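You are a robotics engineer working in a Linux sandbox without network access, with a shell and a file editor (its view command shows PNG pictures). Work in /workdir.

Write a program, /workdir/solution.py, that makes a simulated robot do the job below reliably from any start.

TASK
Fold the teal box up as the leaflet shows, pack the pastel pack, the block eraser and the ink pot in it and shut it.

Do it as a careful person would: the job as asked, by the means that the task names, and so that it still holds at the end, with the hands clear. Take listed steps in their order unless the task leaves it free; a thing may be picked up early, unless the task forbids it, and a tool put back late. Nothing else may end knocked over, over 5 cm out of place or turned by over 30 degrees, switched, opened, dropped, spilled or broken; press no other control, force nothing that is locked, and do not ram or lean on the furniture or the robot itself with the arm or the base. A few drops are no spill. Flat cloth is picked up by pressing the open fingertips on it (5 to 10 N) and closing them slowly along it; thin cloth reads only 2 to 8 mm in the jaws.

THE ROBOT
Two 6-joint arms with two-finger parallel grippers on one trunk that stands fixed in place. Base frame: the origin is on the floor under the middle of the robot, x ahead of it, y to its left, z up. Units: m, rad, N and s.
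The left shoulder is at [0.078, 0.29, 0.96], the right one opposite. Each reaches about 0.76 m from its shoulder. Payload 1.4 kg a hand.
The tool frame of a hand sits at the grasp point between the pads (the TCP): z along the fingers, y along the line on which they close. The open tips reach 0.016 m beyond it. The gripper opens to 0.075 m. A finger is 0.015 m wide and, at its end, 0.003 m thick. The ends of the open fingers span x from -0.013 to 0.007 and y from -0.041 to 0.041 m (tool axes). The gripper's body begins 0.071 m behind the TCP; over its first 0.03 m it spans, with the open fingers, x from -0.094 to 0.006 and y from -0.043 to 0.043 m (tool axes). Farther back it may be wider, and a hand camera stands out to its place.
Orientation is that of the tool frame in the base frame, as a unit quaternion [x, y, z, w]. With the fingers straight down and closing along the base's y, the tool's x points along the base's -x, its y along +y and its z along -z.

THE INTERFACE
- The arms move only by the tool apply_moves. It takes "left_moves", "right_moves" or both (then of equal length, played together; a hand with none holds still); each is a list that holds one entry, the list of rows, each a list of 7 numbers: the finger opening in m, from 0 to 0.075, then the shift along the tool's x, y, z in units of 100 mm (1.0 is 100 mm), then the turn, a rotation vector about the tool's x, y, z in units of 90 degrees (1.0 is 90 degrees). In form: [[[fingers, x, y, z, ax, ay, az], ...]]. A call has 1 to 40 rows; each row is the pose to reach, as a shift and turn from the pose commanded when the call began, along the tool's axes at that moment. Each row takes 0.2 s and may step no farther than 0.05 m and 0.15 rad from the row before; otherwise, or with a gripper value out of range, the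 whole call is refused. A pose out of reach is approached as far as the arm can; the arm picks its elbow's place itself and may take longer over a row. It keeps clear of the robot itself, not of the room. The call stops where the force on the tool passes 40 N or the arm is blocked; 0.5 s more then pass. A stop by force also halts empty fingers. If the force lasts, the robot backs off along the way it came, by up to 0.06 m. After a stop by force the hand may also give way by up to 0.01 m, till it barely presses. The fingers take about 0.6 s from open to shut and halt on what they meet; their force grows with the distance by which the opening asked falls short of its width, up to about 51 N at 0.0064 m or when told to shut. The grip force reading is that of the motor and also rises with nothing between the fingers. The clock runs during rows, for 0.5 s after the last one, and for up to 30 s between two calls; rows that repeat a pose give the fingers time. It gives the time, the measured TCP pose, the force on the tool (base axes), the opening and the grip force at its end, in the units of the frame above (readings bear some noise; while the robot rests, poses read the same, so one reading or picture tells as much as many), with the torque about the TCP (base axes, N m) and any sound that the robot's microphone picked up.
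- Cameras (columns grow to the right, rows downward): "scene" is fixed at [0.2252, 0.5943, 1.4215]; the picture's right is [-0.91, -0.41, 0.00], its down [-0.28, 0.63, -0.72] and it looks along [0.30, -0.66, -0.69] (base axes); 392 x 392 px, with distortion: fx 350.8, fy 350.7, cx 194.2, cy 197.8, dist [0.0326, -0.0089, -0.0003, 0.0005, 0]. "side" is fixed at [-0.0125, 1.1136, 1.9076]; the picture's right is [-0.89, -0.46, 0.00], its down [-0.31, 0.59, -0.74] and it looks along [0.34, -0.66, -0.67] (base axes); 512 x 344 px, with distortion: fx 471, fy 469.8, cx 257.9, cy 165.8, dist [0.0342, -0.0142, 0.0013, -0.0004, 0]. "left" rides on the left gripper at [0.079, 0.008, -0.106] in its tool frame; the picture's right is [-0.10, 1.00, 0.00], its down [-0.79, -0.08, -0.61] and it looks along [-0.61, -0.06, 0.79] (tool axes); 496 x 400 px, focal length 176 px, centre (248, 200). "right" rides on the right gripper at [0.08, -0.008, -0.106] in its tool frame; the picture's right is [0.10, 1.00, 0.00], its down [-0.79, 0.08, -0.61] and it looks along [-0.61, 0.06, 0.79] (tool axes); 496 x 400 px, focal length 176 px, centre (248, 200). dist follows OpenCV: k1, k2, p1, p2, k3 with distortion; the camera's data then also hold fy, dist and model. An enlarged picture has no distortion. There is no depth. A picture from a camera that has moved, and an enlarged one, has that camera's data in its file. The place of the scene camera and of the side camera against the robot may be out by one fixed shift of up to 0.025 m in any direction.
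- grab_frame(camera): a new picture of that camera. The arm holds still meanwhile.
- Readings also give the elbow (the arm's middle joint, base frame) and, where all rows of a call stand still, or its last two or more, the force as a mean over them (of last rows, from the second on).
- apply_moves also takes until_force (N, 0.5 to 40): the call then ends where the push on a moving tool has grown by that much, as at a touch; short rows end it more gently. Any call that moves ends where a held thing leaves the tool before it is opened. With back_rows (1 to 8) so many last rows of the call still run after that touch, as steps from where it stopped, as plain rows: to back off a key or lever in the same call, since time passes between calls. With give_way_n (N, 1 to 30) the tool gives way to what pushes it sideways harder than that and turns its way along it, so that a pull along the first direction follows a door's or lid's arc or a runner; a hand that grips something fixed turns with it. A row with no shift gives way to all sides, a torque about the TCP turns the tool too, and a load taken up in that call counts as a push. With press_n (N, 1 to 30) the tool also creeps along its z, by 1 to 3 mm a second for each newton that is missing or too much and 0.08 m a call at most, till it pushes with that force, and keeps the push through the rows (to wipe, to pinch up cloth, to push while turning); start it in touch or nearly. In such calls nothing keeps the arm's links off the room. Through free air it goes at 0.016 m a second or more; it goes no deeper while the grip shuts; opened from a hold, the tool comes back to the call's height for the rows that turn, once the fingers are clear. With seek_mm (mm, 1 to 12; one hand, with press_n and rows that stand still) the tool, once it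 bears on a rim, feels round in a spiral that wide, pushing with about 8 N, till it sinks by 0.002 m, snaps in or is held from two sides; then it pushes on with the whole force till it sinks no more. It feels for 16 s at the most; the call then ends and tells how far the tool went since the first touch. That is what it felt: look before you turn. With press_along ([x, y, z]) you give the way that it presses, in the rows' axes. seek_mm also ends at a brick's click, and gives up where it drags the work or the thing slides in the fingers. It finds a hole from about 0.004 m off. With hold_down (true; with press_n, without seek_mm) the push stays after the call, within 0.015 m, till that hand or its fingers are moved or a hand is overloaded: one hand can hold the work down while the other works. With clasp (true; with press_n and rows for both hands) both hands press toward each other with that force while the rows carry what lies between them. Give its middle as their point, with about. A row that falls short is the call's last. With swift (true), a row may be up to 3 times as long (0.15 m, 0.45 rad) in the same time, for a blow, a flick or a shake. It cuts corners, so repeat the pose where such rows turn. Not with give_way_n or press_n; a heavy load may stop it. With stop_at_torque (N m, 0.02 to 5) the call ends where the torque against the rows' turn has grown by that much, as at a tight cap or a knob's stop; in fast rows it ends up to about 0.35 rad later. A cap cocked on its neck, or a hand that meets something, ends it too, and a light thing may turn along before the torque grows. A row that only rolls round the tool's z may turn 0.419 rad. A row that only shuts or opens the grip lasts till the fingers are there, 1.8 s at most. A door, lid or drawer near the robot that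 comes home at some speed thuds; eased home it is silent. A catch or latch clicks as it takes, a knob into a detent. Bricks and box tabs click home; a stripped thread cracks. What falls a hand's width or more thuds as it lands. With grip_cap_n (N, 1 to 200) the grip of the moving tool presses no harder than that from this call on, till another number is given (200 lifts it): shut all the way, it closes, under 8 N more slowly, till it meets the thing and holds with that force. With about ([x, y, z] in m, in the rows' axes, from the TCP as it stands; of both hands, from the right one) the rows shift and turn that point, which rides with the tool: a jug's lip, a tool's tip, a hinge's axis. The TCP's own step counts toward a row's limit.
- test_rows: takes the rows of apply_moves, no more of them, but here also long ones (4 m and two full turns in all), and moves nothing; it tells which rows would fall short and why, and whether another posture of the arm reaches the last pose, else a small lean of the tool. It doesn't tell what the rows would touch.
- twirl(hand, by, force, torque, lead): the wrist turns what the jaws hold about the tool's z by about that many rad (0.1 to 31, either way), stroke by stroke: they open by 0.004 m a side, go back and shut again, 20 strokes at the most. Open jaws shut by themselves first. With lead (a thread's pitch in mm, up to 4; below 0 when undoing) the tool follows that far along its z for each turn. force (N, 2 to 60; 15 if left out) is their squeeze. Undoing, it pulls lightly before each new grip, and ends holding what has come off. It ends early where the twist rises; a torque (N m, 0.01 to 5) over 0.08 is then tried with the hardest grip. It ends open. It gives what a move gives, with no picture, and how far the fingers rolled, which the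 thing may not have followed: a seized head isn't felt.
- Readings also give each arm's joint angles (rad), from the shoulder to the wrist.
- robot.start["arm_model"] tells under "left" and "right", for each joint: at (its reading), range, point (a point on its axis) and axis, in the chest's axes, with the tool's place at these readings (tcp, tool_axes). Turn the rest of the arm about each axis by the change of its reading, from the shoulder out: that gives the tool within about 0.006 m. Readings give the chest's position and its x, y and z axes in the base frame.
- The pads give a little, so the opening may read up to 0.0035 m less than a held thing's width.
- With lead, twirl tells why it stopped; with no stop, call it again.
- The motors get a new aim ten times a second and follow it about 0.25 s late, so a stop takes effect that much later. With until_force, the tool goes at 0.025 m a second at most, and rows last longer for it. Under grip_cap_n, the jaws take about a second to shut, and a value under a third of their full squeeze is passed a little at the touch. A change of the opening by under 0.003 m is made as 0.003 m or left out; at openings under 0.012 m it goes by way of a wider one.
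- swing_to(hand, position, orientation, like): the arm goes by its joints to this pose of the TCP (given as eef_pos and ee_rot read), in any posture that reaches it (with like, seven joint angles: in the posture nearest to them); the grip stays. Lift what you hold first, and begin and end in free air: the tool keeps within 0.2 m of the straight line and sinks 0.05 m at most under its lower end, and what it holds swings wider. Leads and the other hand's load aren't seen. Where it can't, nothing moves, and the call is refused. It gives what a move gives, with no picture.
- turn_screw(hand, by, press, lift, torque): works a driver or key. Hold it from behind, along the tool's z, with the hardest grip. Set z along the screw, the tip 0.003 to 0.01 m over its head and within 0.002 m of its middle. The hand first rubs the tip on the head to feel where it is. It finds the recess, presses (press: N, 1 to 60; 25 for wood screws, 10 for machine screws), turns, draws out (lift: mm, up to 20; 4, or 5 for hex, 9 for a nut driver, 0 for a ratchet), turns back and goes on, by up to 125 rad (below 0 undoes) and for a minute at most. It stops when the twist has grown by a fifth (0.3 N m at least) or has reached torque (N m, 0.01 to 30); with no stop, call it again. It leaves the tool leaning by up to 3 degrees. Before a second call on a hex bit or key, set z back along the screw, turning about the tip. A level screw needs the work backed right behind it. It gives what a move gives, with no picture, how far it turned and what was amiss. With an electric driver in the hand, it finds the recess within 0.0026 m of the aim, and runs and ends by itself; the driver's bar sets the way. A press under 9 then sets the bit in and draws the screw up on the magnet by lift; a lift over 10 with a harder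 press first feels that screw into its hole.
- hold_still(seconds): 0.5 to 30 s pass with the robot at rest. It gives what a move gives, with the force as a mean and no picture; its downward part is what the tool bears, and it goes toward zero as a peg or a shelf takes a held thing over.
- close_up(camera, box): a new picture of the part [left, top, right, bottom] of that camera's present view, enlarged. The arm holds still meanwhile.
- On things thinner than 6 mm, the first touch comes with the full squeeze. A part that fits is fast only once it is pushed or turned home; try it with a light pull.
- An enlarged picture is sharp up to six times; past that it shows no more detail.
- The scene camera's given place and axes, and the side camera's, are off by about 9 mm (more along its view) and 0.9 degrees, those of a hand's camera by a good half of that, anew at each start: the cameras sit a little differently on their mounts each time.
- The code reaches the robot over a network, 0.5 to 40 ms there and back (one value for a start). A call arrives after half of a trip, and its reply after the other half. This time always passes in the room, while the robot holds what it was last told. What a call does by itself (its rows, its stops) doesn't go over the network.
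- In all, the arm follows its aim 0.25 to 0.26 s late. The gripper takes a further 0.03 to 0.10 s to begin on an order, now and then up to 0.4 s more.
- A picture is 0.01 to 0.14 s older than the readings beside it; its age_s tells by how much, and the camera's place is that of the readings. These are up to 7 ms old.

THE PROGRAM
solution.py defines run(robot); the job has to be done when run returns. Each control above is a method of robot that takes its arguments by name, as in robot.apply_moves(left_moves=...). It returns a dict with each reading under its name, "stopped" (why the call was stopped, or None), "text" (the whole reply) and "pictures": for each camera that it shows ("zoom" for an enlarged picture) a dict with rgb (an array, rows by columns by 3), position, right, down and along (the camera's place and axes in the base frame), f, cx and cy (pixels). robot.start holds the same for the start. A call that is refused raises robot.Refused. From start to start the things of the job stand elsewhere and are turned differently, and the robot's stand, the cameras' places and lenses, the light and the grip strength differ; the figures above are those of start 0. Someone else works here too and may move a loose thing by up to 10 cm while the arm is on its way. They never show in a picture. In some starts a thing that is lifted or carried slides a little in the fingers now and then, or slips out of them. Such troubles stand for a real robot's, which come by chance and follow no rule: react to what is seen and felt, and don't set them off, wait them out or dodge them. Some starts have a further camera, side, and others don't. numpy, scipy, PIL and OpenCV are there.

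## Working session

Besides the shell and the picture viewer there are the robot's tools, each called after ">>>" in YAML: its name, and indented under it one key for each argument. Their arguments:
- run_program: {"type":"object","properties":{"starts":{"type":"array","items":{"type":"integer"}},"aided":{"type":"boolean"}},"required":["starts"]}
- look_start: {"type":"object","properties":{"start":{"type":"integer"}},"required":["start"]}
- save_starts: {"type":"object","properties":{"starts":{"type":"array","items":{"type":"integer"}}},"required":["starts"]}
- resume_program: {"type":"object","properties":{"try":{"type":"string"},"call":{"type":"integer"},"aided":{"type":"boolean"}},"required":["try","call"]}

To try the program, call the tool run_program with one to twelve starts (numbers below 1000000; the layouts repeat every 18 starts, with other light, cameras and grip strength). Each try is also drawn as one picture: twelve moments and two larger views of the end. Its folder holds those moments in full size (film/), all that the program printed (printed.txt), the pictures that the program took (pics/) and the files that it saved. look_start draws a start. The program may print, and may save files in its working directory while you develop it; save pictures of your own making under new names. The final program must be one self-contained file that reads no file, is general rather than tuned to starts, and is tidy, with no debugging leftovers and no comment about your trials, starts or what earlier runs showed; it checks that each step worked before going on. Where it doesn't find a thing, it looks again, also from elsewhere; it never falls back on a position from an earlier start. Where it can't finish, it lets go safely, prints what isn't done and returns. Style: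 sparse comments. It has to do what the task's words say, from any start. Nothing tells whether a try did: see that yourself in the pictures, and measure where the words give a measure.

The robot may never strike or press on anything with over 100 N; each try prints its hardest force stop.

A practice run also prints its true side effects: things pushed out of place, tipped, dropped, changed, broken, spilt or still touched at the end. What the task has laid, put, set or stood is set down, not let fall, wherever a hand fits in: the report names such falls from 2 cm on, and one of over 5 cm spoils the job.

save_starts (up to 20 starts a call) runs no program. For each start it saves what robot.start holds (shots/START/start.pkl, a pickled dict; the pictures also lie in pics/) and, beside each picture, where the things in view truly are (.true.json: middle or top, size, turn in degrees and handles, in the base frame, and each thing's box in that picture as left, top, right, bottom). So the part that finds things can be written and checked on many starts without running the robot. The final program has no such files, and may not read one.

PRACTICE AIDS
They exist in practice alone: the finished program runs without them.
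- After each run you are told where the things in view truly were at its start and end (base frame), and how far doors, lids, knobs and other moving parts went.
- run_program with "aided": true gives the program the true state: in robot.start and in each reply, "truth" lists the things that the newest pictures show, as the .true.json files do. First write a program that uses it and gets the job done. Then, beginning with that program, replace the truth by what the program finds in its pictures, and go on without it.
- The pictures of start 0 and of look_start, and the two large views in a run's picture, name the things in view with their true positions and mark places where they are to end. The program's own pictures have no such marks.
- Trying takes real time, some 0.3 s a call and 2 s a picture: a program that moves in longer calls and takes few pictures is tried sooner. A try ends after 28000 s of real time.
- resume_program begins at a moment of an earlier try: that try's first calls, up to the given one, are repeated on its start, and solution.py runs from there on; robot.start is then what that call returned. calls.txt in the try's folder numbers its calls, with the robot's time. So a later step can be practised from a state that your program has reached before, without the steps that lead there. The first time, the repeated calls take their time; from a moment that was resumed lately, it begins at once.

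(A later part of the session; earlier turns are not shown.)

```bash
cd /workdir && ls runs | tail -8; cat dev/lg.sh; ls runs/084_start336; sed -n 1,70p runs/084_start336/log.txt | cut -c1-220
```

```text
083_start264
083_start282
084_start204
084_start222
084_start246
084_start300
084_start318
084_start336
#!/bin/bash
# lg.sh run start [from-mark] : terse log
f=/workdir/runs/$1_start$2/log.txt
if [ -n "$3" ]; then sed -n "/^MARK $3/,\$p" $f; else cat $f; fi | grep -v -E '^[0-9]+ look [lr] [0-9]+ (0\.[789][0-9]|1\.00) \| $' | grep -v -E '^(lift|0 spot)' | sed -E "s/ (top|inner) 89\([0-9]+\)//g" | grep -v -E "^[0-9]+ look [lr] [0-9]+ (0\.[789][0-9]|1\.00)( [LR]BE [0-9]+\([0-9]+\))* \| $" | cut -c1-${W:-190}
calls.txt
film
film.png
fit_027.jpg
fit_032.jpg
fit_036.jpg
fit_053.jpg
fit_059.jpg
fit_063.jpg
fit_071.jpg
fit_075.jpg
fit_079.jpg
fit_089.jpg
fit_093.jpg
fit_106.jpg
fit_107.jpg
fit_111.jpg
fit_120.jpg
fit_123.jpg
fit_130.jpg
fit_134.jpg
fit_142.jpg
fit_148.jpg
fit_156.jpg
fit_160.jpg
fit_166.jpg
fit_170.jpg
fit_177.jpg
fit_180.jpg
fit_187.jpg
fit_191.jpg
fit_198.jpg
fit_203.jpg
fit_208.jpg
fit_211.jpg
fit_218.jpg
fit_223.jpg
fit_230.jpg
fit_233.jpg
fit_239.jpg
fit_243.jpg
fit_249.jpg
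fit_254.jpg
fit_261.jpg
log.txt
look_032.pkl
look_036.pkl
look_059.pkl
look_063.pkl
look_071.pkl
look_075.pkl
look_079.pkl
look_089.pkl
look_093.pkl
look_106.pkl
look_107.pkl
look_111.pkl
look_120.pkl
look_123.pkl
look_134.pkl
look_148.pkl
look_160.pkl
look_170.pkl
look_180.pkl
look_191.pkl
look_203.pkl
look_208.pkl
look_211.pkl
look_223.pkl
look_230.pkl
look_233.pkl
look_243.pkl
look_249.pkl
look_254.pkl
pics
printed.txt
solution.py
spot_027.pkl
state_00.pkl
state_01.pkl
tips 4.2,-3.8 4.1,-3.5 4.0,-4.8 3.7,-4.0 4.0,-4.5 | -4.2,-3.8 -3.8,-4.0 -3.5,-3.8 -4.2,-3.2 -4.2,-3.2 |
tips -0.9,4.5 -0.9,4.5 -1.0,4.5 -0.8,4.8 -1.1,4.5 | -1.1,4.5 -0.7,4.5 -0.7,4.5 -0.7,4.5 -0.6,4.5 |
27 look l 317 0.94 | box 0.433 0.058 177 t0
27 spot l pack 0.91 151,183,80 err -4,5,0
27 spot l eraser 0.87 61,237,-168 err -7,6,2
27 spot l pot 0.67 32,301,19 err -8,4,11
27 spot r pack 0.90 153,180,80 err -3,2,-0
27 spot r eraser 0.83 64,231,11 err -4,0,1
27 spot r pot 0.55 37,295,87 err -2,-1,-11
32 look l 163 0.72 | 
33 hold l@4,-41,0 e4,4,-3 f0,8,-20 g0 | 
lift left side pitch 0
36 look r 170 0.86 | 
37 edge r@1,137,0 e1,-4,0 f0,-15,0 g41 | 
   >> 45 stopped in row 3 (right hand): the arm was blocked; the commanded pose is now the measured one
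45 !! fold up the left side: a move was cut short  | LS 7
53 look l 317 0.94 LS 0(7) | 
59 look l 174 0.80 LS 3(7) | 
60 hold l@1,-41,0 e1,4,-3 f0,8,-18 g0 | 
lift left side pitch 0
63 look r 150 0.85 | box 0.433 0.055 176 t0
64 edge r@0,136,0 e0,-5,0 f0,-16,0 g42 | 
pry 14/-1/17 22/-2/24 26/-1/28 33/-2/33 127/-2/124
71 look l 144 0.75 | LBE -1 LS 68 LFE -1
MARK 00 71 t98 {'LBE': -1, 'LS': 68, 'LFE': -1}
75 look r 176 0.87 LS 71(68) | 
76 hold r@2,46,-2 e2,1,-5 f0,-8,-20 g0 | 
lift right side pitch 0
79 look l 135 0.85 | 
80 edge l@-1,-137,2 e-1,4,2 f0,15,0 g41 | 
pry 8/0/5 11/0/7 14/0/10 18/0/12 27/1/20 28/1/21 46/2/37
89 look r 128 0.90 LS 75(68) | box 0.434 0.057 177 t0 RS 45
93 look r 145 0.87 LS 74(68) | 
94 hold r@4,48,-5 e4,3,-8 f0,-4,-19 g0 | 
lift right side pitch 0
103 over l@-1,-79,26 e-1,1,0 f-1,4,-3 g41 | box 0.434 0.058 176 t0 RS 134
106 look r 113 0.76 LS 75(68) RS 54(81) | RBE -1 RS 81 RFE -1
107 look l 138 0.82 LS 75(68) RS 78(81) | 
MARK 01 107 t170 {'LBE': -1, 'RBE': -1, 'LS': 68, 'RS': 81, 'RFE': -1, 'LFE': -1}
berth 410,100 201.0 gain 0.087
111 look l 137 0.78 LS 74(68) | 
118 carried l@69,-148,26 e1,1,-1 f0,-1,2 g2 | box 0.414 0.110 -159 t1 RFE 0
120 look l 158 0.93 LS 73(68) | box 0.415 0.109 -159 t0
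swing 405,40/225 388,40/240 371,40/255 357,40/270 349,40/285 341,40/300 333,40/315 330,50/330 330,70/345 330,60
123 look l 136 0.81 LS 72(68) | 
126 !! turn the lid away: the left side was missed  | LS 53
130 look l 330 0.92 RS 84(80) | 
swing 405,40/225 388,40/240 371,40/255 357,40/270 349,40/285 341,40/300 333,40/315 330,50/330 330,60/345 330,60
134 look l 133 0.84 LS 55(53) RS 84(80) | 
138 !! turn the lid away: the left side was missed  | 
142 look l 340 0.95 RS 83(80) | 
swing 405,40/225 388,40/240 371,40/255 357,40/270 349,40/285 341,40/300 333,40/315 330,50/330 330,60/345 330,60
148 look l 136 0.87 LS 55(53) RS 83(80) | 
152 !! turn the lid away: the left side was missed  | box 0.417 0.107 -158 t0
156 look l 344 0.93 LS 55(53) RS 83(80) | 
swing 405,40/225 388,40/240 371,40/255 357,40/270 349,40/285 341,40/300 333,40/315 330,50/330 330,60/345 330,60
160 look l 139 0.85 LS 56(53) RS 83(80) | 
162 !! turn the lid away: the left side was missed  | 
166 look l 348 0.93 LS 56(53) RS 83(80) | 
swing 405,40/225 388,40/240 371,40/255 357,40/270 349,40/285 341,40/300 333,40/315 330,50/330 330,60/345 330,60
170 look l 139 0.87 LS 56(53) RS 83(80) | 
173 !! turn the lid away: the left side was missed  | box 0.419 0.105 -159 t0
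177 look l 352 0.93 LS 56(53) RS 83(80) | 
swing 405,40/225 388,40/240 371,40/255 357,40/270 349,40/285 341,40/300 333,40/315 330,50/330 330,60/345 330,60
180 look l 137 0.88 LS 56(53) RS 83(80) | 
183 !! turn the lid away: the left side was missed  | 
187 look l 358 0.94 LS 56(53) | 
swing 405,40/225 388,40/240 371,40/255 357,40/270 349,40/285 341,40/300 333,40/315 330,50/330 330,60/345 330,60
191 look l 138 0.87 LS 56(53) | 
194 !! turn the lid away: the left side was missed  | box 0.423 0.102 -159 t0
```

```bash
cd /workdir && cat src/c_arm.py
```

```text
# ---------------------------------------------------------------- the arms

JOINTS = [0, 1, 3, 4, 5, 6]
STIFFNESS = vec(80, 80, 80, 10, 10, 10)
FRICTION = vec(3.5, 20, 11, 14, 12, 10) / 1e3
JOLT = vec(8, 12, 18, 25, 25, 20) / 1e3
STRETCHED = 0.38
TIP = 0.016
# No part of a hand may be sent both nearer and lower than this.
TRUNK = vec(0.167, 0.862)
HULL = np.r_[lattice((-94, 6), (-50, 50), (-71, -110)), lattice((-80, -8), (-36, 36), (-160, -220)),
             lattice((60, 100), (-22, 22), (-92, -130)), lattice((-97, 6), (-40, 40), [-44])] / 1e3
FINGERS = np.vstack([lattice((blade, 6), (-half, half), [z]) for blade, half, z in np.r_[
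    np.linspace((-12, 2, 16), (-52, 14, -31), 5), np.linspace((-52, 14, -31), (-97, 25, -60), 4)[1:]]]) / 1e3
BALLS = np.array([*lattice((-70, -20), (-28, 28), [-90], [30]), (-45, 0, -185, 42), (-45, 0, -50, 25),
                  (-15, 0, -45, 22), (-10, 0, -10, 16), (35, 0, -120, 18), (80, 0, -108, 26)]) / 1e3
EASE = dict(push=ZERO, bias=np.zeros(6))


def backed(pose, depth=0.035):
    p, R = pose
    return p - depth * R[:, 2], R


def raised(pose, height):
    return pose[0] + height * UP, pose[1]


def trail(poses, **options):
    return [dict(p=p, R=R, **options) for p, R in poses]


def trespass(pose, gap):
    """By how much each point of a hand, with its TCP at this pose, is nearer and lower than the trunk allows."""
    points = np.r_[HULL, FINGERS + np.sign(FINGERS) * V * gap / 2]
    return TRUNK - (pose[0] + points @ pose[1].T)[:, ::2]


def spare(points, pose, gap):
    """How far a hand, with its fingertips at this pose, keeps from some points."""
    x, y, z = ((points - pose[0]) @ pose[1]).T
    fingers = z, x - 0.007, (1.3 * z - x - 0.005) / 1.64, -x - 0.097, abs(y) - gap / 2 - 0.003 + 0.28 * z.clip(-0.09)
    body, camera = (z + 0.087, abs(x + 0.044) - 0.053, abs(y) - 0.07), (z + 0.1, abs(x - 0.05) - 0.05, abs(y) - 0.025)
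    return min(np.max(part, 0).min() for part in (fingers, body, camera))


class Chain:
    """One arm's kinematics."""

    def __init__(self, model, chest):
        self.rest, self.limits, self.point, self.axis = (
            np.array(model[key])[JOINTS] for key in ('at', 'range', 'point', 'axis'))
        self.point += chest
        self.limits[2, 0] = STRETCHED
        self.axis /= norm(self.axis)[:, None]
        self.tcp = np.array(model['tcp']) + chest
        self.tool = Rotation.from_matrix(np.array(model['tool_axes']).T).as_matrix()

    def joints(self, q):
        """The TCP's place and axes, and each joint's."""
        R, t, points, axes = np.eye(3), ZERO, [], []
        for point, axis, angle in zip(self.point, self.axis, np.degrees(q - self.rest)):
            points.append(R @ point + t)
            axes.append(R @ axis)
            R = R @ turn(axis, angle)
            t = points[-1] - R @ point
        return R @ self.tcp + t, R @ self.tool, np.array(points), np.array(axes)

    def forward(self, q):
        """The TCP's place, axes and Jacobian."""
        p, R, points, axes = self.joints(q)
        return p, R, np.c_[np.cross(axes, p - points), axes].T

    def balls(self, q):
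        """Centres and radii of balls that cover the forearm and the hand."""
        p, R, points, axes = self.joints(q)
        motor = points[4] + 0.045 * axes[4] * np.sign(axes[4] @ (points[4] - points[3]))
        arm = np.r_[np.linspace(points[2], points[3], 6), points[4:], [motor]]
        return np.r_[arm, p + BALLS[:, :3] @ R.T], np.r_[np.full(len(arm), 0.042), BALLS[:, 3]]

    def inverse(self, p, R, q, margin):
        weight = vec(1, 1, 1, 0.2, 0.2, 0.2)
        for _ in range(25):
            at, axes, J = self.forward(q)
            miss = np.r_[p - at, rotvec(R @ axes.T)] * weight
            if norm(miss) < 2e-5:
                break
            J = J * weight[:, None]
            step = J.T @ np.linalg.solve(J @ J.T + 1e-4 * np.eye(6), miss)
            q, before = np.clip(q + step * min(1, 0.6 / abs(step).max()), *(self.limits + [margin, -margin]).T), q
            if abs(q - before).max() < 1e-5:
                break
        return q if norm(miss) < 1e-3 else None


class Hand:
    """One arm. Its soft joints are led by the load and the friction they have to overcome."""

    def __init__(self, cell, name, start):
        self.cell, self.name, self.side = cell, name, 1 if name == 'left' else -1
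        self.chain = Chain(start['arm_model'][name], np.array(start['chest position']))
        self.read(start)
        self.finger, self.gap, self.grip, self.adrift = 0, self.opening, None, True
        self.resume()
        self.mount = np.linalg.inv(self.sent) @ View(start['pictures'][name]).pose
        self.looked_from = np.zeros(9)

    def read(self, reply):
        R = Rotation.from_quat(reply[self.name + '_ee_rot']).as_matrix()
        self.tool = frame(R, reply[self.name + '_eef_pos'])
        self.q = np.array(reply[self.name + '_joint angles'])[JOINTS]
        exact = self.chain.inverse(self.tool[:3, 3], R, self.q, -0.1)
        self.q = self.q if exact is None else exact
        self.opening = reply[self.name + '_opening']

    def resume(self):
        """Starts afresh from where the hand is."""
        self.sent, self.told, self.aim = self.tool, self.q, self.q
        self.way, self.bias, self.push = np.zeros(6), np.zeros(6), ZERO

    def point(self, gap):
        """The working point: between the fingertips, or the inner face of one."""
        return vec(0, self.finger * gap / 2, TIP)

    def place(self, q, gap):
        p, R, J = self.chain.forward(q + self.cell.offset(self))
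        T = np.linalg.inv(self.cell.box())
        lever = R @ self.point(gap)
        J = np.r_[T[:3, :3] @ (J[:3] + np.cross(J[3:].T, lever).T), T[:3, :3] @ J[3:]]
        return apply(T, p + lever), T[:3, :3] @ R, J

    @property
    def at(self):
        return self.place(self.q, self.opening)[0]

    @property
    def goal(self):
        return self.place(self.aim, self.gap)[:2]

    def solve(self, p, R, gap=0, near=None, margin=0.04):
        box, offset = self.cell.box(), self.cell.offset(self)
        p, R = apply(box, p - R @ self.point(gap)), box[:3, :3] @ R
        if near is None:
            near = self.chain.rest.copy()
            near[5] = 0
            here, axes, J = self.chain.forward(near)
            shoulder = self.chain.point[0]
            swing = bearing(*(p - shoulder)[:2]) - bearing(*(here - shoulder)[:2])
            near[0] += np.radians(swing) * J[5, 0]
            near[5] = np.radians(wrap(bearing(*R[:2, 1]) - bearing(*axes[:2, 1]) - swing)) * J[5, 5]
        q = self.chain.inverse(p, R, near + offset, margin)
        return None if q is None else q - offset

    def command(self, gap, bias, push):
        """The joint angles and the opening to ask for, so that the hand gets to its aim and pushes there."""
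        q = self.aim + self.way * FRICTION + bias + push @ self.place(self.aim, gap)[2][:3] / STIFFNESS
        p, R, J = self.chain.forward(q)
        lack = trespass((p, R), max(gap, self.gap)) + 0.0015 * min(self.cell.setbacks, 3)
        if (lack > 0).all(1).any():
            lack = lack[(lack > 0).all(1)].max(0)
            x, z = lack * (lack.min() / lack) ** 3
            q = q + np.linalg.solve(J, vec(x, 0, z, 0, 0, 0))
        return np.r_[np.clip(q, *(self.chain.limits + [0.02, -0.02]).T), gap if self.grip is None else self.grip]

    def rows_for(self, stop):
        p, R = self.goal
        to, axes = self.place(stop['q'], self.gap)[:2] if 'q' in stop else (stop.get('p', p), stop.get('R', R))
        return int(np.ceil(max(stop.get('rows', 1), norm(to - p) / stop.get('pace', 0.04),
                               norm(rotvec(R.T @ axes)) / 0.135, abs(stop.get('gap', self.gap) - self.gap) / 0.026,
                               norm(stop.get('push', self.push) - self.push) / 4)))

    def expand(self, stop, count):
        """Joint commands that lead to a stop: p and R or q, gap, grip, bias and push."""
        (p, R), start, commands = self.goal, self.aim, []
        self.grip = stop.get('grip', self.grip)
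        for t in np.arange(1, count + 1) / count:
            gap, bias, push = (old + t * (stop.get(key, old) - old)
                               for key, old in (('gap', self.gap), ('bias', self.bias), ('push', self.push)))
            if 'q' in stop:
                q = start + t * (stop['q'] - start)
            else:
                q = self.solve(p + t * (stop.get('p', p) - p), slerp(R, stop.get('R', R), t), gap, self.aim)
            if q is None:
                raise Trouble(f'the {self.name} hand does not reach')
            self.way, self.aim = np.clip(self.way + (q - self.aim) / 0.003, -1, 1), q
            commands.append(self.command(gap, bias, push))
        self.gap, self.bias, self.push = gap, bias, push
        return commands

    def strides(self, commands):
        """How many rows each command needs."""
        poses = [self.chain.forward(c[:6]) for c in [self.told] + commands]
        return [int(max(norm(b[0] - a[0]) / 0.048, norm(rotvec(a[1].T @ b[1])) / 0.144)) + 1
                for a, b in zip(poses, poses[1:])]

    def rows(self, commands):
        back, rows = np.linalg.inv(self.sent), []
        for command in commands:
            p, R, _ = self.chain.forward(command[:6])
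            self.sent, self.told = frame(R, p), command[:6]
            T = back @ self.sent
            rows.append([float(np.clip(command[6], 0, 0.075)), *(T[:3, 3] * 10).tolist(),
                         *(rotvec(T[:3, :3]) * 2 / np.pi).tolist()])
        return [rows]

    def go(self, *stops, **options):
        return self.cell.play({self: stops}, **options)

    def reaches(self, poses, gap=0, margin=0.1):
        """Whether the hand can come down to the first pose and go on through the others."""
        q = None
        for i, (p, R) in enumerate(poses):
            q = self.solve(p, R, gap, q, margin)
            if q is None or not self.clear(q, gap) or self.apart(q) < 0.008:
                return False
            if i == 0 and self.above(p, R, gap, q, margin)[1] is None:
                return False
        return True

    def clear(self, q, gap):
        """Whether the hand's body keeps off the table and the robot's trunk."""
        p, R, _ = self.chain.forward(q + self.cell.offset(self))
        height = (p + HULL @ R.T)[:, 2].min() - self.cell.state[2]
        return height > 0.015 and trespass(self.chain.forward(q), max(gap, 0.02)).min(1).max() < -0.004

    def apart(self, q):
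        """The room left between this arm, at these joint angles, and the other."""
        other = self.cell.hands[-self.side]
        (a, r), (b, s) = (hand.chain.balls(at + self.cell.offset(hand)) for hand, at in ((self, q), (other, other.aim)))
        return (norm(a[:, None] - b) - r[:, None] - s).min()

    def above(self, p, R, gap, near, margin=0.04):
        """The lowest way out of a pose that clears the box."""
        rise = max(0, self.cell.height() + 0.03 - p[2])
        home = apply(np.linalg.inv(self.cell.box()), self.chain.point[0]) - p
        for share in 0, 0.3, 0.6, 1:
            up = p + rise * (UP + share * home * [1, 1, 0] / norm(home[:2]))
            q = self.solve(up, R, gap, near, margin)
            if q is not None:
                break
        return up, q

    def release(self, gap):
        """Stops that take the load off, and only then open the fingers."""
        return [EASE, dict(rows=2)] * int(norm(self.push) > 3) + [dict(EASE, gap=gap, grip=None, rows=3)]

    def toward(self, end, step):
        """Stops that lead straight toward a place, as far as the arm reaches."""
        (p, R), q = self.goal, self.aim
        for to in np.linspace(p, end, int(norm(end - p) / step) + 2)[1:]:
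            q = self.solve(to, R, self.gap, q)
            if q is None:
                return
            yield dict(q=q)

    def leave(self):
        """Stops that let go and lift the hand clear."""
        stops = [EASE] if self.grip is None else self.release(max(self.opening + 0.01, 0.02))
        return [*stops, *self.toward(self.above(*self.goal, self.gap, self.aim, 0.06)[0], 0.035)]

    def route(self, p, R, gap, finger=0):
        self.finger = finger
        q = self.solve(p, R, gap)
        q = None if q is None else self.above(p, R, gap, q)[1]
        if q is None:
            raise Trouble(f'the {self.name} hand does not reach')
        return self.leave() + [dict(q=q, gap=gap), dict(p=p, R=R, pace=0.03)]

    def overhead(self, x, y):
        """The joint angles for a place high over the table, in the base frame."""
        back = np.linalg.inv(self.cell.box())
        poses = (self.solve(apply(back, vec(x, y, 0.98)), back[:3, :3] @ turn(V, -pitch) @ DOWN)
                 for pitch in range(0, 60, 10))
        return first(q for q in poses if q is not None)

    def parked(self):
        return self.overhead(0.28, self.side * 0.4)

    def park(self):
        if norm(self.aim - self.parked()) > 0.3:
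            self.go(*self.leave(), dict(q=self.parked()))
        if self.adrift:
            self.cell.anchor(self, self.parked())

    def settle(self, within=0.003):
        """Works the hand onto its goal in free air."""
        for _ in range(3):
            p, _, J = self.place(self.aim, self.opening)
            miss = self.aim - self.q
            log('  settle', self.name[0], '%.1f' % (norm(self.at - p) * 1e3), mm(miss), ints(self.way)) if D.verbose else 0  #D
            if norm(self.at - p) < within and abs(miss).max() < 0.04:
                return
            off = abs(miss) * np.maximum(norm(J[:3].T), 0.05) > within / 3
            self.bias = self.bias + 0.6 * miss * (off & (miss * self.way > 0))
            self.way = np.where(off, np.sign(miss), self.way)
            self.go(dict(q=self.aim))

    def catch_up(self, gain=0.8):
        """A bias that leans harder on the joints that trail."""
        return np.clip(self.bias + gain * (self.aim - self.q), -2.5 * JOLT, 2.5 * JOLT)
```

```bash
cd /workdir && cat src/d_cell.py src/f_run.py; cat dev/m1.py; cat dev/x11.py; cat tmp/sub.py
```

```text
# ---------------------------------------------------------------- the work cell

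LASTING = np.radians(vec(1.5, 2.5, 2.5, 3, 3, 3))
LOCAL = np.radians(vec(0.3, 0.5, 0.6, 1, 0.8, 0.8))
MAP_CORNER, MAP_STEP, MAP_SIZE = vec(0.1, -0.45), 0.005, (160, 210)


class Cell:
    """Both arms and the box, with a running estimate of the box's place and of the arms' reading errors."""

    def __init__(self, robot):
        self.robot, self.blank = robot, Blank()
        self.angles, self.leeway, self.unsure, self.deepest = {}, {}, {}, {}
        self.clicks = self.setbacks = self.attempt = 0
        # State: box x, y, z, yaw; each arm's lasting and local joint errors; later the box's first place.
        self.state = np.r_[0.4, 0.1, 0.74, 0, np.zeros(24)]
        self.doubt = np.diag(np.r_[0.05, 0.05, 0.005, 0.1, LASTING, LOCAL, LASTING, LOCAL] ** 2)
        self.hands = {s: Hand(self, name.strip(), robot.start) for s, name in SIDES.items()}
        self.things = [Thing('pastel pack', (0.045, 0.075, 0.017), 'yellow', (0.005, -0.049)),
                       Thing('block eraser', (0.028, 0.05, 0.016), 'pink', (0.005, 0.003)),
                       Thing('ink pot', (0.032, 0.032, 0.031), 'red', (0, 0.056), cap=(0.0105, 0.0185))]

    def call(self, control, **arguments):
        try:
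            reply = getattr(self.robot, control)(**arguments)
        except self.robot.Refused as refusal:
            self.halt(str(refusal))
        for hand in self.hands.values():
            if hand.name + '_eef_pos' in reply:
                hand.read(reply)
        self.clicks += ''.join(re.findall('heard:.*', reply['text'])).count('click')
        note(self, control, reply)  #D
        return reply

    def halt(self, why):
        for hand in self.hands.values():
            hand.resume()
            hand.adrift = True
        raise Trouble(why)

    def box(self, state=None):
        state = self.state if state is None else state
        return frame(turn(UP, np.degrees(state[3])), state[:3])

    def mapped(self, state=None):
        """From the box's frame to the map's, which is tied to where the box first lay."""
        return self.first_place @ np.linalg.inv(self.box(self.state[28:])) @ self.box(state)

    def errors(self, hand):
        """Where in the state a hand's lasting and local errors are."""
        return np.arange(12).reshape(2, 6) + (4 if hand.side > 0 else 16)

    def offset(self, hand):
        return self.state[self.errors(hand)].sum(0)

    def unsettle(self, distance, degrees):
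        """The box may have moved by about this much."""
        self.doubt[[0, 1, 3], [0, 1, 3]] += vec(distance, distance, np.radians(degrees)) ** 2

    def anchor(self, hand, q):
        """Swings a hand to these joint angles, which also makes the commanded pose known."""
        p, R, _ = hand.chain.forward(q)
        self.call('swing_to', hand=hand.name, position=p.tolist(),
                  orientation=Rotation.from_matrix(R).as_quat().tolist(), like=np.insert(q, 2, 0).tolist())
        hand.resume()
        hand.sent, hand.told, hand.adrift = frame(R, p), q, False

    def height(self):
        return max(self.blank.cloud(self.angles)[:, 2].max(), 0.06)

    def play(self, ways, **options):
        """Leads the hands through their stops, together."""
        before = {hand: dict(vars(hand)) for hand in ways}
        commands = {hand: [] for hand in ways}
        try:
            for stops in itertools.zip_longest(*ways.values(), fillvalue={}):
                count = max(hand.rows_for(stop) for hand, stop in zip(ways, stops))
                for hand, stop in zip(ways, stops):
                    commands[hand] += hand.expand(stop, count)
        except Trouble:
            for hand in ways:
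                vars(hand).update(before[hand])
            raise
        while any(commands.values()):
            splits = np.max([hand.strides(c) for hand, c in commands.items()], 0)
            for hand, c in commands.items():
                commands[hand] = [np.r_[(a + (b - a) * (i + 1) / n)[:6], b[6]]
                                  for a, b, n in zip([np.r_[hand.told, 0]] + c, c, splits) for i in range(n)]
            moves = {hand.name + '_moves': hand.rows(c[:40]) for hand, c in commands.items()}
            reply, options = self.call('apply_moves', **moves, **options), {}
            slip = re.search(r'stopped in row (\d+).*held thing left', reply['text'])
            commands = {hand: c[int(slip[1]) - 1 if slip else 40:] for hand, c in commands.items()}
            if slip:
                # Card that plays between loose fingers stops the call, and both arms then lose their lead.
                count = max(map(len, commands.values()))
                for hand in self.hands.values():
                    hand.sent, hand.told, hand.adrift = hand.tool, hand.q, True
                    commands.setdefault(hand, [hand.command(hand.gap, hand.bias, hand.push)] * count)
            elif reply['stopped'] or 'out of reach' in reply['text']:
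                self.halt('a move was cut short')

    def picture(self, camera):
        return View(self.call('grab_frame', camera=camera)['pictures'][camera])

    def camera(self, hand, x=None):
        """From the box's frame to the hand camera's; x holds a box place and joint errors."""
        x = np.r_[self.state[:4], self.offset(hand)] if x is None else x
        p, R, _ = hand.chain.forward(hand.q + x[4:10])
        return np.linalg.inv(frame(R, p) @ hand.mount) @ self.box(x)

    def calibrate(self, hand):
        """Shifts the camera's mount so that the open fingertips lie where they show, against several backgrounds."""
        tips, views = np.array([[0.006, s * 0.0396, TIP] for s in SIDES]), []
        for x, y in (0.3, 0.16), (0.36, 0.1), (0.3, 0.05), (0.38, 0.03), (0.33, 0):
            self.anchor(hand, hand.overhead(x, hand.side * y))
            views.append(self.picture(hand.name))
        self.anchor(hand, hand.parked())

        def shown(shift):
            return views[0].pixel(apply(np.linalg.inv(hand.mount), tips - shift)).ravel()

        def sighted(guess):
            found = (view.fingertip(guess) for view in views)
            return np.median([tip for tip in found if tip is not None] or [guess], 0)

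        goal, shift = np.ravel([sighted(guess) for guess in shown(ZERO).reshape(2, 2)]), ZERO
        log('tips', *(' '.join('-' if t is None else '%.1f,%.1f' % tuple(t - g) for t in (v.fingertip(g) for v in views)) + ' |' for g in shown(ZERO).reshape(2, 2)))  #D
        for _ in range(3):
            J = np.array([shown(shift + d) - shown(shift) for d in np.eye(3) * 1e-4]).T / 1e-4
            shift = shift + np.linalg.lstsq(J, goal - shown(shift), rcond=None)[0]
        hand.mount = frame(np.eye(3), shift) @ hand.mount

    def match(self, hand, view, x, doubt, angles, free, reaches, hidden=()):
        """Fits box place, joint errors (x) and the free hinges (name: doubt) to the edges in a view."""
        start = np.r_[self.state[:4], self.offset(hand), [angles.get(k, 0) for k in free]]
        x, skip = np.r_[x, start[10:]], self.blank.branch(hidden)
        prior = np.diag(np.r_[np.zeros(10), [d ** -2.0 for d in free.values()]])
        prior[:10, :10] = np.linalg.inv(doubt)
        probes = np.diag(np.r_[np.full(10, 1e-5), np.full(len(free), 1e-2)])

        def model(x):
            return self.camera(hand, x), {**angles, **dict(zip(free, x[10:]))}

        def misses(x):
            T, folds = model(x)
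            P = np.einsum('nij,nj->ni', (T @ self.blank.stack(folds))[owner, :3], local)
            return ((view.pixel(P) - goal) * way).sum(1)

        for reach in reaches:
            owner, local, P, across = self.blank.outline(*model(x), view.focal)
            at, way, off, usable, found = view.edges(P, across, reach)
            usable, found = usable & ~skip[owner], found & ~skip[owner]
            owner, local, way = owner[found], np.c_[local[found], np.ones(found.sum())], way[found]
            goal, blur = at[found] + off[found, None] * way, max(0.7, reach / 4)
            for _ in range(3):
                miss = misses(x)
                J = np.array([(misses(x + d) - miss) / d.sum() for d in probes]).T
                weight = 0.3 / (blur * (1 + (miss / blur) ** 2)) ** 2
                information = J.T @ (J * weight[:, None]) + prior
                x = x - np.linalg.solve(information, J.T @ (weight * miss) + prior @ (x - start))
        hits = int((abs(misses(x)) < 1.5).sum())
        return dict(x=x[:10], angles=model(x)[1], doubt=np.linalg.inv(information), free=list(free), hits=hits,
                    share=hits / max(usable.sum(), 1))

    def agreement(self, hand, view, x, angles):
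        _, _, P, across = self.blank.outline(self.camera(hand, x), angles, view.focal)
        _, _, off, usable, found = view.edges(P, across, 3)
        return (found * np.exp(-(off / 2) ** 2) - 0.35 * usable).sum()

    def fit(self, hand, view, wide=False):
        """The best reading of a view, with the unsure hinges anywhere between their bounds."""
        lasting, local = self.errors(hand)
        posture = np.r_[hand.q * [1, 1, 1, 1, 1, 0.5], hand.push / 15]
        kept = np.exp(-0.02 - norm(posture - hand.looked_from) / 0.8)
        self.state[local] *= kept
        self.doubt[local] *= kept
        self.doubt[:, local] *= kept
        self.doubt[local, local] += (1 - kept ** 2) * LOCAL ** 2
        hand.looked_from = posture
        pick = np.eye(len(self.state))[np.r_[0:4, lasting]]
        pick[range(4, 10), local] = 1
        doubt, ranges = pick @ self.doubt @ pick.T, self.unsure
        angles = {**self.angles, **{k: np.clip(self.angles.get(k, 0), *r) for k, r in ranges.items()}}
        folded = {k: d for k, d in self.leeway.items() if k not in ranges}
        best = self.match(hand, view, pick @ self.state, doubt, angles, folded, (12, 8, 5, 3), ranges)
        step, yaws = (0.025, (0, 0.12, -0.12, 0.25, -0.25)) if wide else (0.01, (0,))
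        for yaw, way in itertools.product(yaws, (ZERO, U, -U, V, -V)):
            if best['share'] > 0.85 and best['hits'] > 100:
                break
            x = pick @ self.state + np.r_[step * way, yaw, np.zeros(6)]
            other = self.match(hand, view, x, doubt, angles, folded, (24, 14, 8, 5, 3), ranges)
            best = max(best, other, key=lambda f: f['hits'])
        pairs = [(self.blank.parent[k], k) for k in ranges if self.blank.parent[k] in ranges and len(ranges) < 4]
        for names in pairs + [(k,) for k in ranges] * min(len(ranges), 2):
            scans = (np.linspace(*ranges[k], int(np.ptp(ranges[k]) / (1 + 2 * len(names))) + 2) for k in names)
            options = ({**best['angles'], **dict(zip(names, a))} for a in itertools.product(*scans))
            best['angles'] = max(options, key=lambda a: (
                self.agreement(hand, view, best['x'], a) - 0.04 * sum(abs(a[k] - angles[k]) for k in names)))
        if ranges:
            best = self.match(hand, view, best['x'], doubt, best['angles'],
                              {**folded, **dict.fromkeys(ranges, 8)}, (5, 3, 3))
        return dict(best, pick=pick, before=doubt)

    def accept(self, fit):
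        pick, before = fit['pick'], fit['before']
        gain = self.doubt @ pick.T @ np.linalg.inv(before)
        self.state = self.state + gain @ (fit['x'] - pick @ self.state)
        self.doubt = self.doubt - gain @ (before - fit['doubt'][:10, :10]) @ gain.T
        self.doubt = (self.doubt + self.doubt.T) / 2
        self.angles, self.unsure = fit['angles'], {}
        self.leeway.update(zip(fit['free'], np.hypot(np.diag(fit['doubt'])[10:] ** 0.5, 1.5).clip(2, 8)))

    def expect(self, name, angle, low, high):
        """A hinge is about to move; the next look reads it anew."""
        self.angles[name], self.unsure[name] = angle, (low, high)

    def look(self, hand):
        view = self.picture(hand.name)
        seen(self, hand, view)  #D
        fit = self.fit(hand, view)
        if fit['share'] < 0.7:
            doubt = self.doubt.copy()
            self.unsettle(0.03, 10)
            moved = self.fit(hand, view, wide=True)
            fit, self.doubt = (moved, self.doubt) if moved['hits'] > 1.15 * fit['hits'] else (fit, doubt)
        report(self, hand, view, fit)  #D
        if fit['hits'] < 40 or fit['share'] < 0.52:
            raise Trouble('the box is not seen where it should be')
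        self.accept(fit)

    def peek(self, hand, held=None):
        """A look that counts only if it shows the box well; some hinges may be held at other angles meanwhile."""
        view, before = self.picture(hand.name), (self.angles, self.unsure)
        if held:
            self.angles, self.unsure = {**self.angles, **held}, {}
        seen(self, hand, view)  #D
        fit = self.fit(hand, view)
        report(self, hand, view, fit)  #D
        if fit['hits'] > 60 and fit['share'] > 0.66:
            self.accept(fit)
        if held:
            self.angles, self.unsure = before
        return view, fit['share']

    def search(self, hand, view):
        """Seeks the box all over the table."""
        T = self.camera(hand) @ np.linalg.inv(self.box())
        votes = np.pad(np.where(view.teal > 0.3, 1, -1) * ~view.blocked, 1)
        places = lattice(np.arange(0.2, 0.65, 0.015), np.arange(-0.2, 0.4, 0.015), [self.state[2]])
        points, guesses = self.blank.surface(self.angles), []
        for yaw in range(-180, 180, 6):
            at = view.pixel(apply(T, places)[:, None] + points @ (T[:3, :3] @ turn(UP, yaw)).T)
            col, row = np.clip(at + 1.5, 0, np.array(votes.shape[::-1]) - 1).astype(int).T
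            score = votes[row, col].sum(0)
            guesses.append((score.max(), *places[score.argmax(), :2], yaw))
        best, fits, before = max(guesses), [], self.state[:4].copy()
        reverse = max(g for g in guesses if abs(wrap(g[3] - best[3])) > 120)
        self.unsettle(0.05, 8)
        for x, y, yaw in (*before[:2], np.degrees(before[3])), best[1:], reverse[1:]:
            self.state[[0, 1, 3]] = x, y, np.radians(yaw)
            fits.append((self.fit(hand, view), self.state[:4].copy()))
        # The folded tray looks much the same from either end.
        odds = 0.15 * (self.angles.get('front', 0) > 60)
        fit, place = max(fits, key=lambda f: f[0]['hits'] * (1 + odds * np.cos(f[1][3] - before[3])))
        good = fit['hits'] > 90 and fit['share'] > 0.65
        self.state[:4] = place if good else before
        if good:
            self.accept(fit)
        report(self, hand, view, fit)  #D
        return good

    def spot(self, hand, view, thing, least=0.45):
        """Whether a view shows the thing; its pose is noted then, in the box's frame once it lies within."""
        if thing.packed and thing.screened(view, self.camera(hand)):
            return True
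        T, level = self.camera(hand) @ np.linalg.inv(self.mapped()), self.mapped()[2, 3]
        match, pose = thing.seek(view, T, level)
        if match and thing.upset and pose[2, 2] > 0.95:
            under = [other.size[2] for other in self.things if other is not thing and other.packed and other.tumbles
                     and other.gap(self.mapped() @ other.pose, thing.top(pose)).min() < -0.005]
            match, pose = thing.seek(view, T, level + max(under)) if under else (match, pose)
        spotted(self, hand, view, thing, match, pose)  #D
        if match < least or match < least + 0.25 and self.clearance(pose[None, :3, 3])[0] < 0:
            return False
        held = np.linalg.inv(self.mapped()) @ pose
        thing.packed = (abs(apply(held, thing.corners)) < (0.066, 0.104, 1)).all()
        thing.pose, thing.stowed = held if thing.packed else pose, thing.packed and thing.fits(held, 0.006)
        return True

    def lies(self, thing):
        """Its pose in the box's frame."""
        return thing.pose if thing.packed else np.linalg.inv(self.mapped()) @ thing.pose

    def chart(self, views):
        """Maps the table's front edge and each place's distance from the big things round the flat blank."""
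        twin = np.r_[0:28, 0:4]
        self.state, self.doubt, self.first_place = self.state[twin], self.doubt[np.ix_(twin, twin)], self.box()
        places = lattice(*map(range, MAP_SIZE), [0]) * MAP_STEP + np.r_[MAP_CORNER, self.state[2]]
        places, wood = apply(np.linalg.inv(self.box()), places).reshape(*MAP_SIZE, 3), 0
        for hand, view in views.items():
            at = view.pixel(apply(self.camera(hand), places)).astype('f4')
            wood = wood | cv2.remap(view.colour['wood'].astype('u1'), at, None, cv2.INTER_NEAREST)
        wood = cv2.morphologyEx(wood, cv2.MORPH_OPEN, np.ones((3, 3)))
        card = np.any([inside(places[..., :2], polygon) for polygon in self.blank.polygon.values()], 0)
        free = wood | cv2.dilate(card.astype('u1'), np.ones((5, 5)))
        lane = abs(np.arange(MAP_SIZE[1]) * MAP_STEP + MAP_CORNER[1] - 0.11) < 0.25
        starts = wood.argmax(0)[lane & wood.any(0) & (wood.argmax(0) == free.argmax(0))]
        row = int(np.mean(np.percentile(starts, (15, 70)))) if len(starts) else 30
        free[:row + 5] = 1
        taken = cv2.morphologyEx(1 - free, cv2.MORPH_OPEN, np.ones((13, 13)))
        self.distance = np.subtract(*(cv2.distanceTransform(a, cv2.DIST_L2, 5) for a in (1 - taken, taken))) * MAP_STEP
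        # Seen from before it, the table's front face passes for a strip of its top.
        edge, eye = MAP_CORNER[0] + row * MAP_STEP, (self.box() @ np.linalg.inv(self.camera(hand)))[0, 3]
        self.edge = edge + 0.005 + 0.2 * max(0, edge - eye)

    def clearance(self, points):
        return map_coordinates(self.distance, ((points[..., :2] - MAP_CORNER) / MAP_STEP).T, order=1).T

    def room(self, points, tall=0, but=None):
        """How far each of these places on the map is from other things; from the big ones by tall less."""
        room = self.clearance(points) - tall
        for thing in self.things:
            if thing.pose is not None and not thing.packed and thing is not but:
                room = np.minimum(room, thing.gap(thing.pose, points))
        return room


def run(robot):
    job, steps = Job(robot), []
    try:
        job.begin()
        steps = list(job.steps())
        while steps:
            job.achieve(*steps[0])
            mark(job, '%02d' % (16 - len(steps)))  #D
            steps.pop(0)
        print('The box is folded, packed and shut.')
    except (Trouble, ValueError) as trouble:
        left = ', '.join(dict.fromkeys(step[0] for step in steps))
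        print(f'Stopped: {trouble}. Not done: {left or "all of the job"}.')
    finally:
        for _ in range(3):
            with suppress(Trouble):
                job.let_go()
def main(robot):
    try: whole(robot)
    finally:
        r = robot.hold_still(seconds=3); note(None, 'hold_still', r); log('MARK end', D.n, 't%.0f' % D.t, {short(k): round(v) for k, v in D.ang.items() if abs(v) > 1})
def main(robot):
    j = load(Job, robot, '075_start108/state_a.pkl')
    j.achieve("shut", lambda: j.closure() > 176, j.shut)
    j.let_go(); j.call('hold_still', seconds=10); mark(j, 'end'); log(j.closure())
def sub(path, *pairs):
    s = open(path).read()
    for a, b in zip(pairs[::2], pairs[1::2]):
        assert s.count(a) == 1, (s.count(a), a)
        s = s.replace(a, b)
    open(path, 'w').write(s)
```

```bash
cd /workdir && W=200 dev/lg.sh 084 300 02 | sed -n 1,40p; cat runs/084_start300/printed.txt | head -20; grep -n -i -E 'stop|force' runs/084_start300/calls.txt | head
```

```text
MARK 02 148 t247 {'LBE': -1, 'RBE': -1, 'LS': 80, 'RS': 80, 'RFE': 2, 'top': 1, 'LFE': -1, 'inner': 1}
152 hold l@-14,47,-1 e-4,2,-4 f0,1,-18 g0 | 
plan right back ear 0,150 (80, 1, 0)
157 rolled r@38,-91,23 e3,0,-1 f0,0,1 g4 | RBE 145 RS 79
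161 look r 282 0.73 | RBE 86
MARK 03 161 t278 {'LBE': -1, 'RBE': 86, 'LS': 80, 'RS': 79, 'RFE': 1, 'top': 1, 'LFE': -1, 'inner': 1}
plan right front ear 40,125 (80, -1, -24)
   >> 169 stopped in row 11 (right hand): the force on the tool passed its limit at 43 N (the readings are from after the stop); the commanded pose is now the measured one
169 !! fold in the right front ear: a move was cut short  | RS 92 front 0 RFE 33
177 look l 326 0.80 LS 87(80) RBE 91(86) | RS 80 RFE 20
berth 323,60 0.0 gain 0.039
183 look l 164 0.76 LS 88(80) RBE 89(86) | 
186 carried l@-4,95,29 e-1,1,0 f0,0,0 g2 | box 0.330 0.064 1 t0 LS 86
188 look l 181 0.86 LS 85(80) | LS 80
berth 323,60 0.0 gain 0.014
191 look l 172 0.80 LS 85(80) | 
194 carried l@0,98,26 e-1,2,-2 f0,0,0 g2 | box 0.331 0.062 2 t0 LS 84
196 look l 182 0.85 LS 85(80) RFE 17(20) | box 0.331 0.062 1 t0 LS 80
199 look l 150 0.79 LS 87(80) RFE 17(20) | 
200 hold l@-12,49,0 e-2,4,-3 f0,0,-19 g0 | 
plan right front ear 57,125 (80, -1, -24)
203 look r 193 0.69 LS 87(80) | 
205 rolled r@-47,-80,26 e-4,1,-1 f1,0,0 g5 | RS 82 RFE 118
209 look r 210 0.74 LS 86(80) RFE 70(64) | RS 78 RFE 64
plan right front ear 70,150 (80, -1, 0)
212 look r 230 0.74 LS 86(80) RFE 69(64) | 
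216 rolled r@-35,-89,25 e0,2,-1 f0,0,0 g5 | box 0.328 0.061 0 t0 RFE 146
220 look r 260 0.79 LS 85(80) RFE 90(86) | RS 76 RFE 86
MARK 04 220 t392 {'LBE': -1, 'RBE': 86, 'LS': 80, 'RS': 76, 'RFE': 86, 'top': 1, 'LFE': -1, 'inner': 1}
224 look r 178 0.87 LS 83(80) | 
225 hold r@-13,-49,-2 e-3,-4,-5 f0,0,-19 g0 | 
plan left back ear 0,125 (80, -1, 0)
230 rolled l@45,81,27 e1,-1,0 f0,0,0 g4 | LBE 119 LS 75
234 look l 353 0.87 | LBE 64 LS 77
plan left back ear 86,150 (80, 1, 0)
239 rolled l@29,88,26 e0,1,0 f0,0,0 g4 | box 0.330 0.061 -1 t0 LBE 148 LS 76
243 look l 195 0.83 | LBE 85 LS 78
MARK 05 243 t451 {'LBE': 85, 'RBE': 86, 'LS': 78, 'RS': 76, 'RFE': 86, 'top': 1, 'LFE': -1, 'inner': 1}
plan left front ear 0,75 (80, -1, 0)
249 rolled l@-71,70,30 e-1,-1,0 f0,0,-1 g5 | LS 83 LFE 70
Setback while trying to fold in the right front ear: a move was cut short.
The box is folded, packed and shut.
```

```bash
cd /workdir && cat src/h_dev.py; cat tmp/k12.py | head -50
```

```text
import pickle, time
whole = run
np.set_printoptions(precision=3, suppress=True, linewidth=200)
class D: n = 0; ang = {}; said = {}; things = {}; box = None; t = 0; keep = True; red = 0.55; verbose = False; drop = lambda *a: None; trial = lambda part: {'side': (10, 11), 'wing': (15, 12), 'flap': (0, 18)}[part]
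def log(*a):
    with open('log.txt', 'a') as f: print(*a, file=f)
NAMES = {'front wall': 'front', 'wall top': 'top', 'inner wall': 'inner', 'back wall': 'back', 'lid flap': 'flap', 'left lid wing': 'left wing', 'right lid wing': 'right wing'}
def short(k): return ''.join(w[0] for w in k.split()).upper() if ' ' in k else k
def ints(x): return ','.join('%d' % round(v) for v in x)
def mm(x): return ints(np.array(x) * 1e3)
KNOWN = ('t:', 'left_', 'right_', 'chest', 'left joints', 'right joints', 'truth', 'stops so')
def note(cell, control, r):
    D.n += control != 'start'; D.t = r.get('t', D.t)
    for t in r.get('truth', []):
        n = t['name']; D.things[n] = t
        if n == 'folded red t-shirt' and t['centre'][2] > 0.762: D.things['shirt'] = t
        if n == 'teal box': D.box = t
        elif 'now' in t: D.ang[NAMES.get(n[9:], n[9:])] = t['now']
    if control in ('apply_moves', 'hold_still', 'swing_to'):
        for l in r['text'].split('\n'):
            if l.strip() and not l.startswith(KNOWN): log('   >>', D.n, l[:220])
def changes():
    out = []
    if D.box:
        b = (*D.box['centre'][:2], wrap(D.box['yaw'] + 90), D.box['tilt'])
        o = D.said.get('box')
        if o is None or (abs(np.subtract(b, o)) > [0.0015, 0.0015, 0.5, 0.5]).any(): out.append('box %.3f %.3f %.0f t%.0f' % b); D.said['box'] = b
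    for k in 'shirt', 'pastel pack', 'block eraser', 'ink pot':
        if k in D.things:
            b = (*D.things[k]['centre'][:2], D.things[k]['yaw']); o = D.said.get(k)
            if o is None or (abs(np.subtract(b, o)) > [0.004, 0.004, 3]).any():
                D.said[k] = b
                if o is not None and (k == 'shirt' or D.ang.get('flap', 0) < 30): out.append('MOVED %s %s,%d' % (k.split()[-1], mm(np.subtract(b, o)[:2]), b[2] - o[2]))
    for k, a in D.ang.items():
        if abs(a - D.said.get(k, 0)) > 1: out.append('%s %.0f' % (short(k), a)); D.said[k] = a
    return ' '.join(out)
def say(tag, *hands):
    log(D.n, tag, ' '.join('%s@%s e%s f%s g%.0f' % (h.name[0], mm(h.at), mm(h.at - h.goal[0]), ints(h.feel()), h.opening * 1e3) for h in hands), '|', changes())
def seen(cell, hand, view):
    if D.keep: pickle.dump(dict(state=snapshot(cell), hand=hand.side, rgb=view.rgb, f=view.focal, c=view.centre, truth=dict(D.ang)), open('look_%03d.pkl' % D.n, 'wb'))
def overlay(cell, hand, view, fit, k=2):
    im = cv2.resize(view.rgb[..., ::-1].copy(), None, fx=k, fy=k, interpolation=cv2.INTER_CUBIC)
    _, _, P, W = cell.blank.outline(cell.camera(hand, fit['x']), fit['angles'], view.focal); u, n, off, usable, found = view.edges(P, W, 3)
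    for p, a, b, o in zip(u, usable, found, off):
        if abs(p).max() < 2000: cv2.circle(im, tuple(np.round(((p + 0.5) * k - 0.5) * 16).astype(int).tolist()), 20, (0, 255, 255) if b and abs(o) < 1.5 else (0, 0, 255) if a else (255, 0, 255), -1, cv2.LINE_AA, 4)
    return im
def report(cell, hand, view, fit, *more):
    cv2.imwrite('fit_%03d.jpg' % D.n, overlay(cell, hand, view, fit))
    bad = ['%s %.0f(%.0f)' % (short(k), a, D.ang.get(k, np.nan)) for k, a in fit['angles'].items() if not abs(a - D.ang.get(k, -99)) < 2.5]
    log(D.n, 'look', hand.name[0], fit['hits'], '%.2f' % fit['share'], *bad, *more, '|', changes())
def truly(thing):
    t = D.things.get(thing.name)
    if not t or not D.box: return None
    a = D.box['yaw'] + 90
    return np.r_[(turn(UP, -a) @ (np.array(t['centre']) - D.box['centre']))[:2], t['yaw'] - a, t['centre'][2] - 0.74, t.get('tilt', 0)]
def spotted(cell, hand, view, thing, match, pose):
    out = ''
    if pose is not None:
        T = np.linalg.inv(cell.mapped()) @ pose; t = truly(thing)
        T[:3, 3] = apply(T, thing.corners.mean(0)); out = mm(T[:2, 3]) + ',%.0f' % bearing(*T[:2, 0]) + (' z%.0f tilt %.0f' % (1e3 * T[2, 3], np.degrees(np.arccos(T[2, 2]))) if thing.upset else '')
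        if t is not None: out += ' err %s,%.0f' % (mm(T[:2, 3] - t[:2]), wrap(bearing(*T[:2, 0]) - t[2], 90 if thing.name == 'ink pot' else 180)) + (' TILT %.0f z%.0f' % (t[4], 1e3 * t[3]) if t[4] > 3 or thing.upset else '')
    if D.keep: pickle.dump(dict(state=snapshot(cell), hand=hand.side, rgb=view.rgb, f=view.focal, c=view.centre, truth=truly(thing), name=thing.name), open('spot_%03d%s.pkl' % (D.n, '_' + thing.name[0] if thing.upset else ''), 'wb'))
    log(D.n, 'spot', hand.name[0], thing.name.split()[1], '%.2f' % match, out)
def snapshot(cell):
    return dict(cell={k: v for k, v in vars(cell).items() if k not in ('robot', 'hands', 'blank', 'things')}, things=[(t.pose, t.packed, t.stowed, t.upset) for t in cell.things], hands={s: {k: v for k, v in vars(h).items() if k != 'cell'} | {'chain': vars(h.chain)} for s, h in cell.hands.items()}, D=dict(n=D.n, ang=D.ang))
def mark(cell, tag):
    pickle.dump(snapshot(cell), open('state_%s.pkl' % tag, 'wb')); log('MARK', tag, D.n, 't%.0f' % D.t, {short(k): round(v) for k, v in D.ang.items() if abs(v) > 1})
def restore(cls, robot, d):
    cell = cls(type('R', (), dict(start=pickle.load(open('/workdir/shots/0/start.pkl', 'rb'))))); vars(cell).update(d['cell']); cell.robot, cell.hands = robot, {}
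    for t, p in zip(cell.things, d.get('things', [])): t.pose, t.packed, t.stowed, t.upset = (*p, False, False)[:4]
    for s, v in d['hands'].items():
        h = cell.hands[s] = Hand.__new__(Hand); vars(h).update(v); h.cell = cell; h.chain = Chain.__new__(Chain); vars(h.chain).update(v['chain'])
    for h in cell.hands.values(): h.looked_from = np.resize(np.r_[h.looked_from, ZERO], 9)
    if len(cell.state) == 28 and hasattr(cell, 'edge'): w = np.r_[0:28, 0:4]; cell.state, cell.doubt, cell.first_place = cell.state[w], cell.doubt[np.ix_(w, w)], cell.box()
    D.n = d['D']['n']; D.ang = dict(d['D']['ang'])
    return cell
def load(cls, robot, *paths):
    ds = [pickle.load(open('/workdir/runs/' + p, 'rb')) for p in paths]
    ds = [d.get('state', d) for d in ds]
    d = min(ds, key=lambda d: norm(d['hands'][1]['tool'][:3, 3] - robot.start['left_eef_pos']) + norm(d['hands'][-1]['tool'][:3, 3] - robot.start['right_eef_pos']))
    cell = restore(cls, robot, d); note(cell, 'start', robot.start); return cell
def guarded(main):
    def run(robot):
        try: main(robot)
        except Trouble as e: log('TROUBLE', e, D.n, changes())
        except Exception:
            import traceback; log(traceback.format_exc()[-900:])
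    return run
def feel(self):
    J = self.place(self.q, self.opening)[2]
    return np.linalg.lstsq((J[:3] / STIFFNESS / JOLT).T, (self.told - self.q - self.way * FRICTION) / JOLT, rcond=None)[0]
Hand.feel = feel
import sys, pickle, glob, os; sys.path.insert(0, '/workdir/tmp')
import devsol as S
from devsol import *
S.say = lambda *a: None
class Done(Exception): pass
def stop(*a, **k): raise Done
def one(d):
    n = int(d.split('start')[1]); out = '%d L%d' % (n, n % 18)
    for mark_, s, e in ('02', -1, 1), ('03', -1, -1), ('04', 1, 1), ('05', 1, -1):
        res = []
        for sb in 1, 0:
            j = restore(Job, None, pickle.load(open(d + '/state_%s.pkl' % mark_, 'rb'))); j.setbacks = sb
            j.hold = lambda *a: None; j.straddle = stop; j.hands[-s].aim = j.hands[-s].parked()
            if n % 18 in (6, 12): j.state[:2] = j.choose_place(0.365, 0.11, 0, -0.03, BESIDE)[0][:2]
            S.log = lambda *a: res.append(' '.join(map(str, a[2:])))
            try: j.fold_ear(s, e)
            except Done: pass
            except Trouble: res.append('none')
        if res[0] != res[1] or 'none' in res: out += ' | %d,%d %s -> %s' % (s, e, *res)
    j = restore(Job, None, pickle.load(open(d + '/state_06.pkl', 'rb')))
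    a, b = j.choose_place(0.38, 0.11, 0, -0.145)[0], j.choose_place(0.38, 0.11, 0, -0.145, BESIDE)[0]
    if (a != b).any(): out += ' front %s -> %s' % (mm(a[:2]), mm(b[:2]))
    return out
from multiprocessing import Pool
for o in Pool(6).map(one, sorted(glob.glob('/workdir/runs/07[89]_start*') + glob.glob('/workdir/runs/083_start2[12]*') + glob.glob('/workdir/runs/081_start168'))):
    if len(o) > 8: print(o)
```

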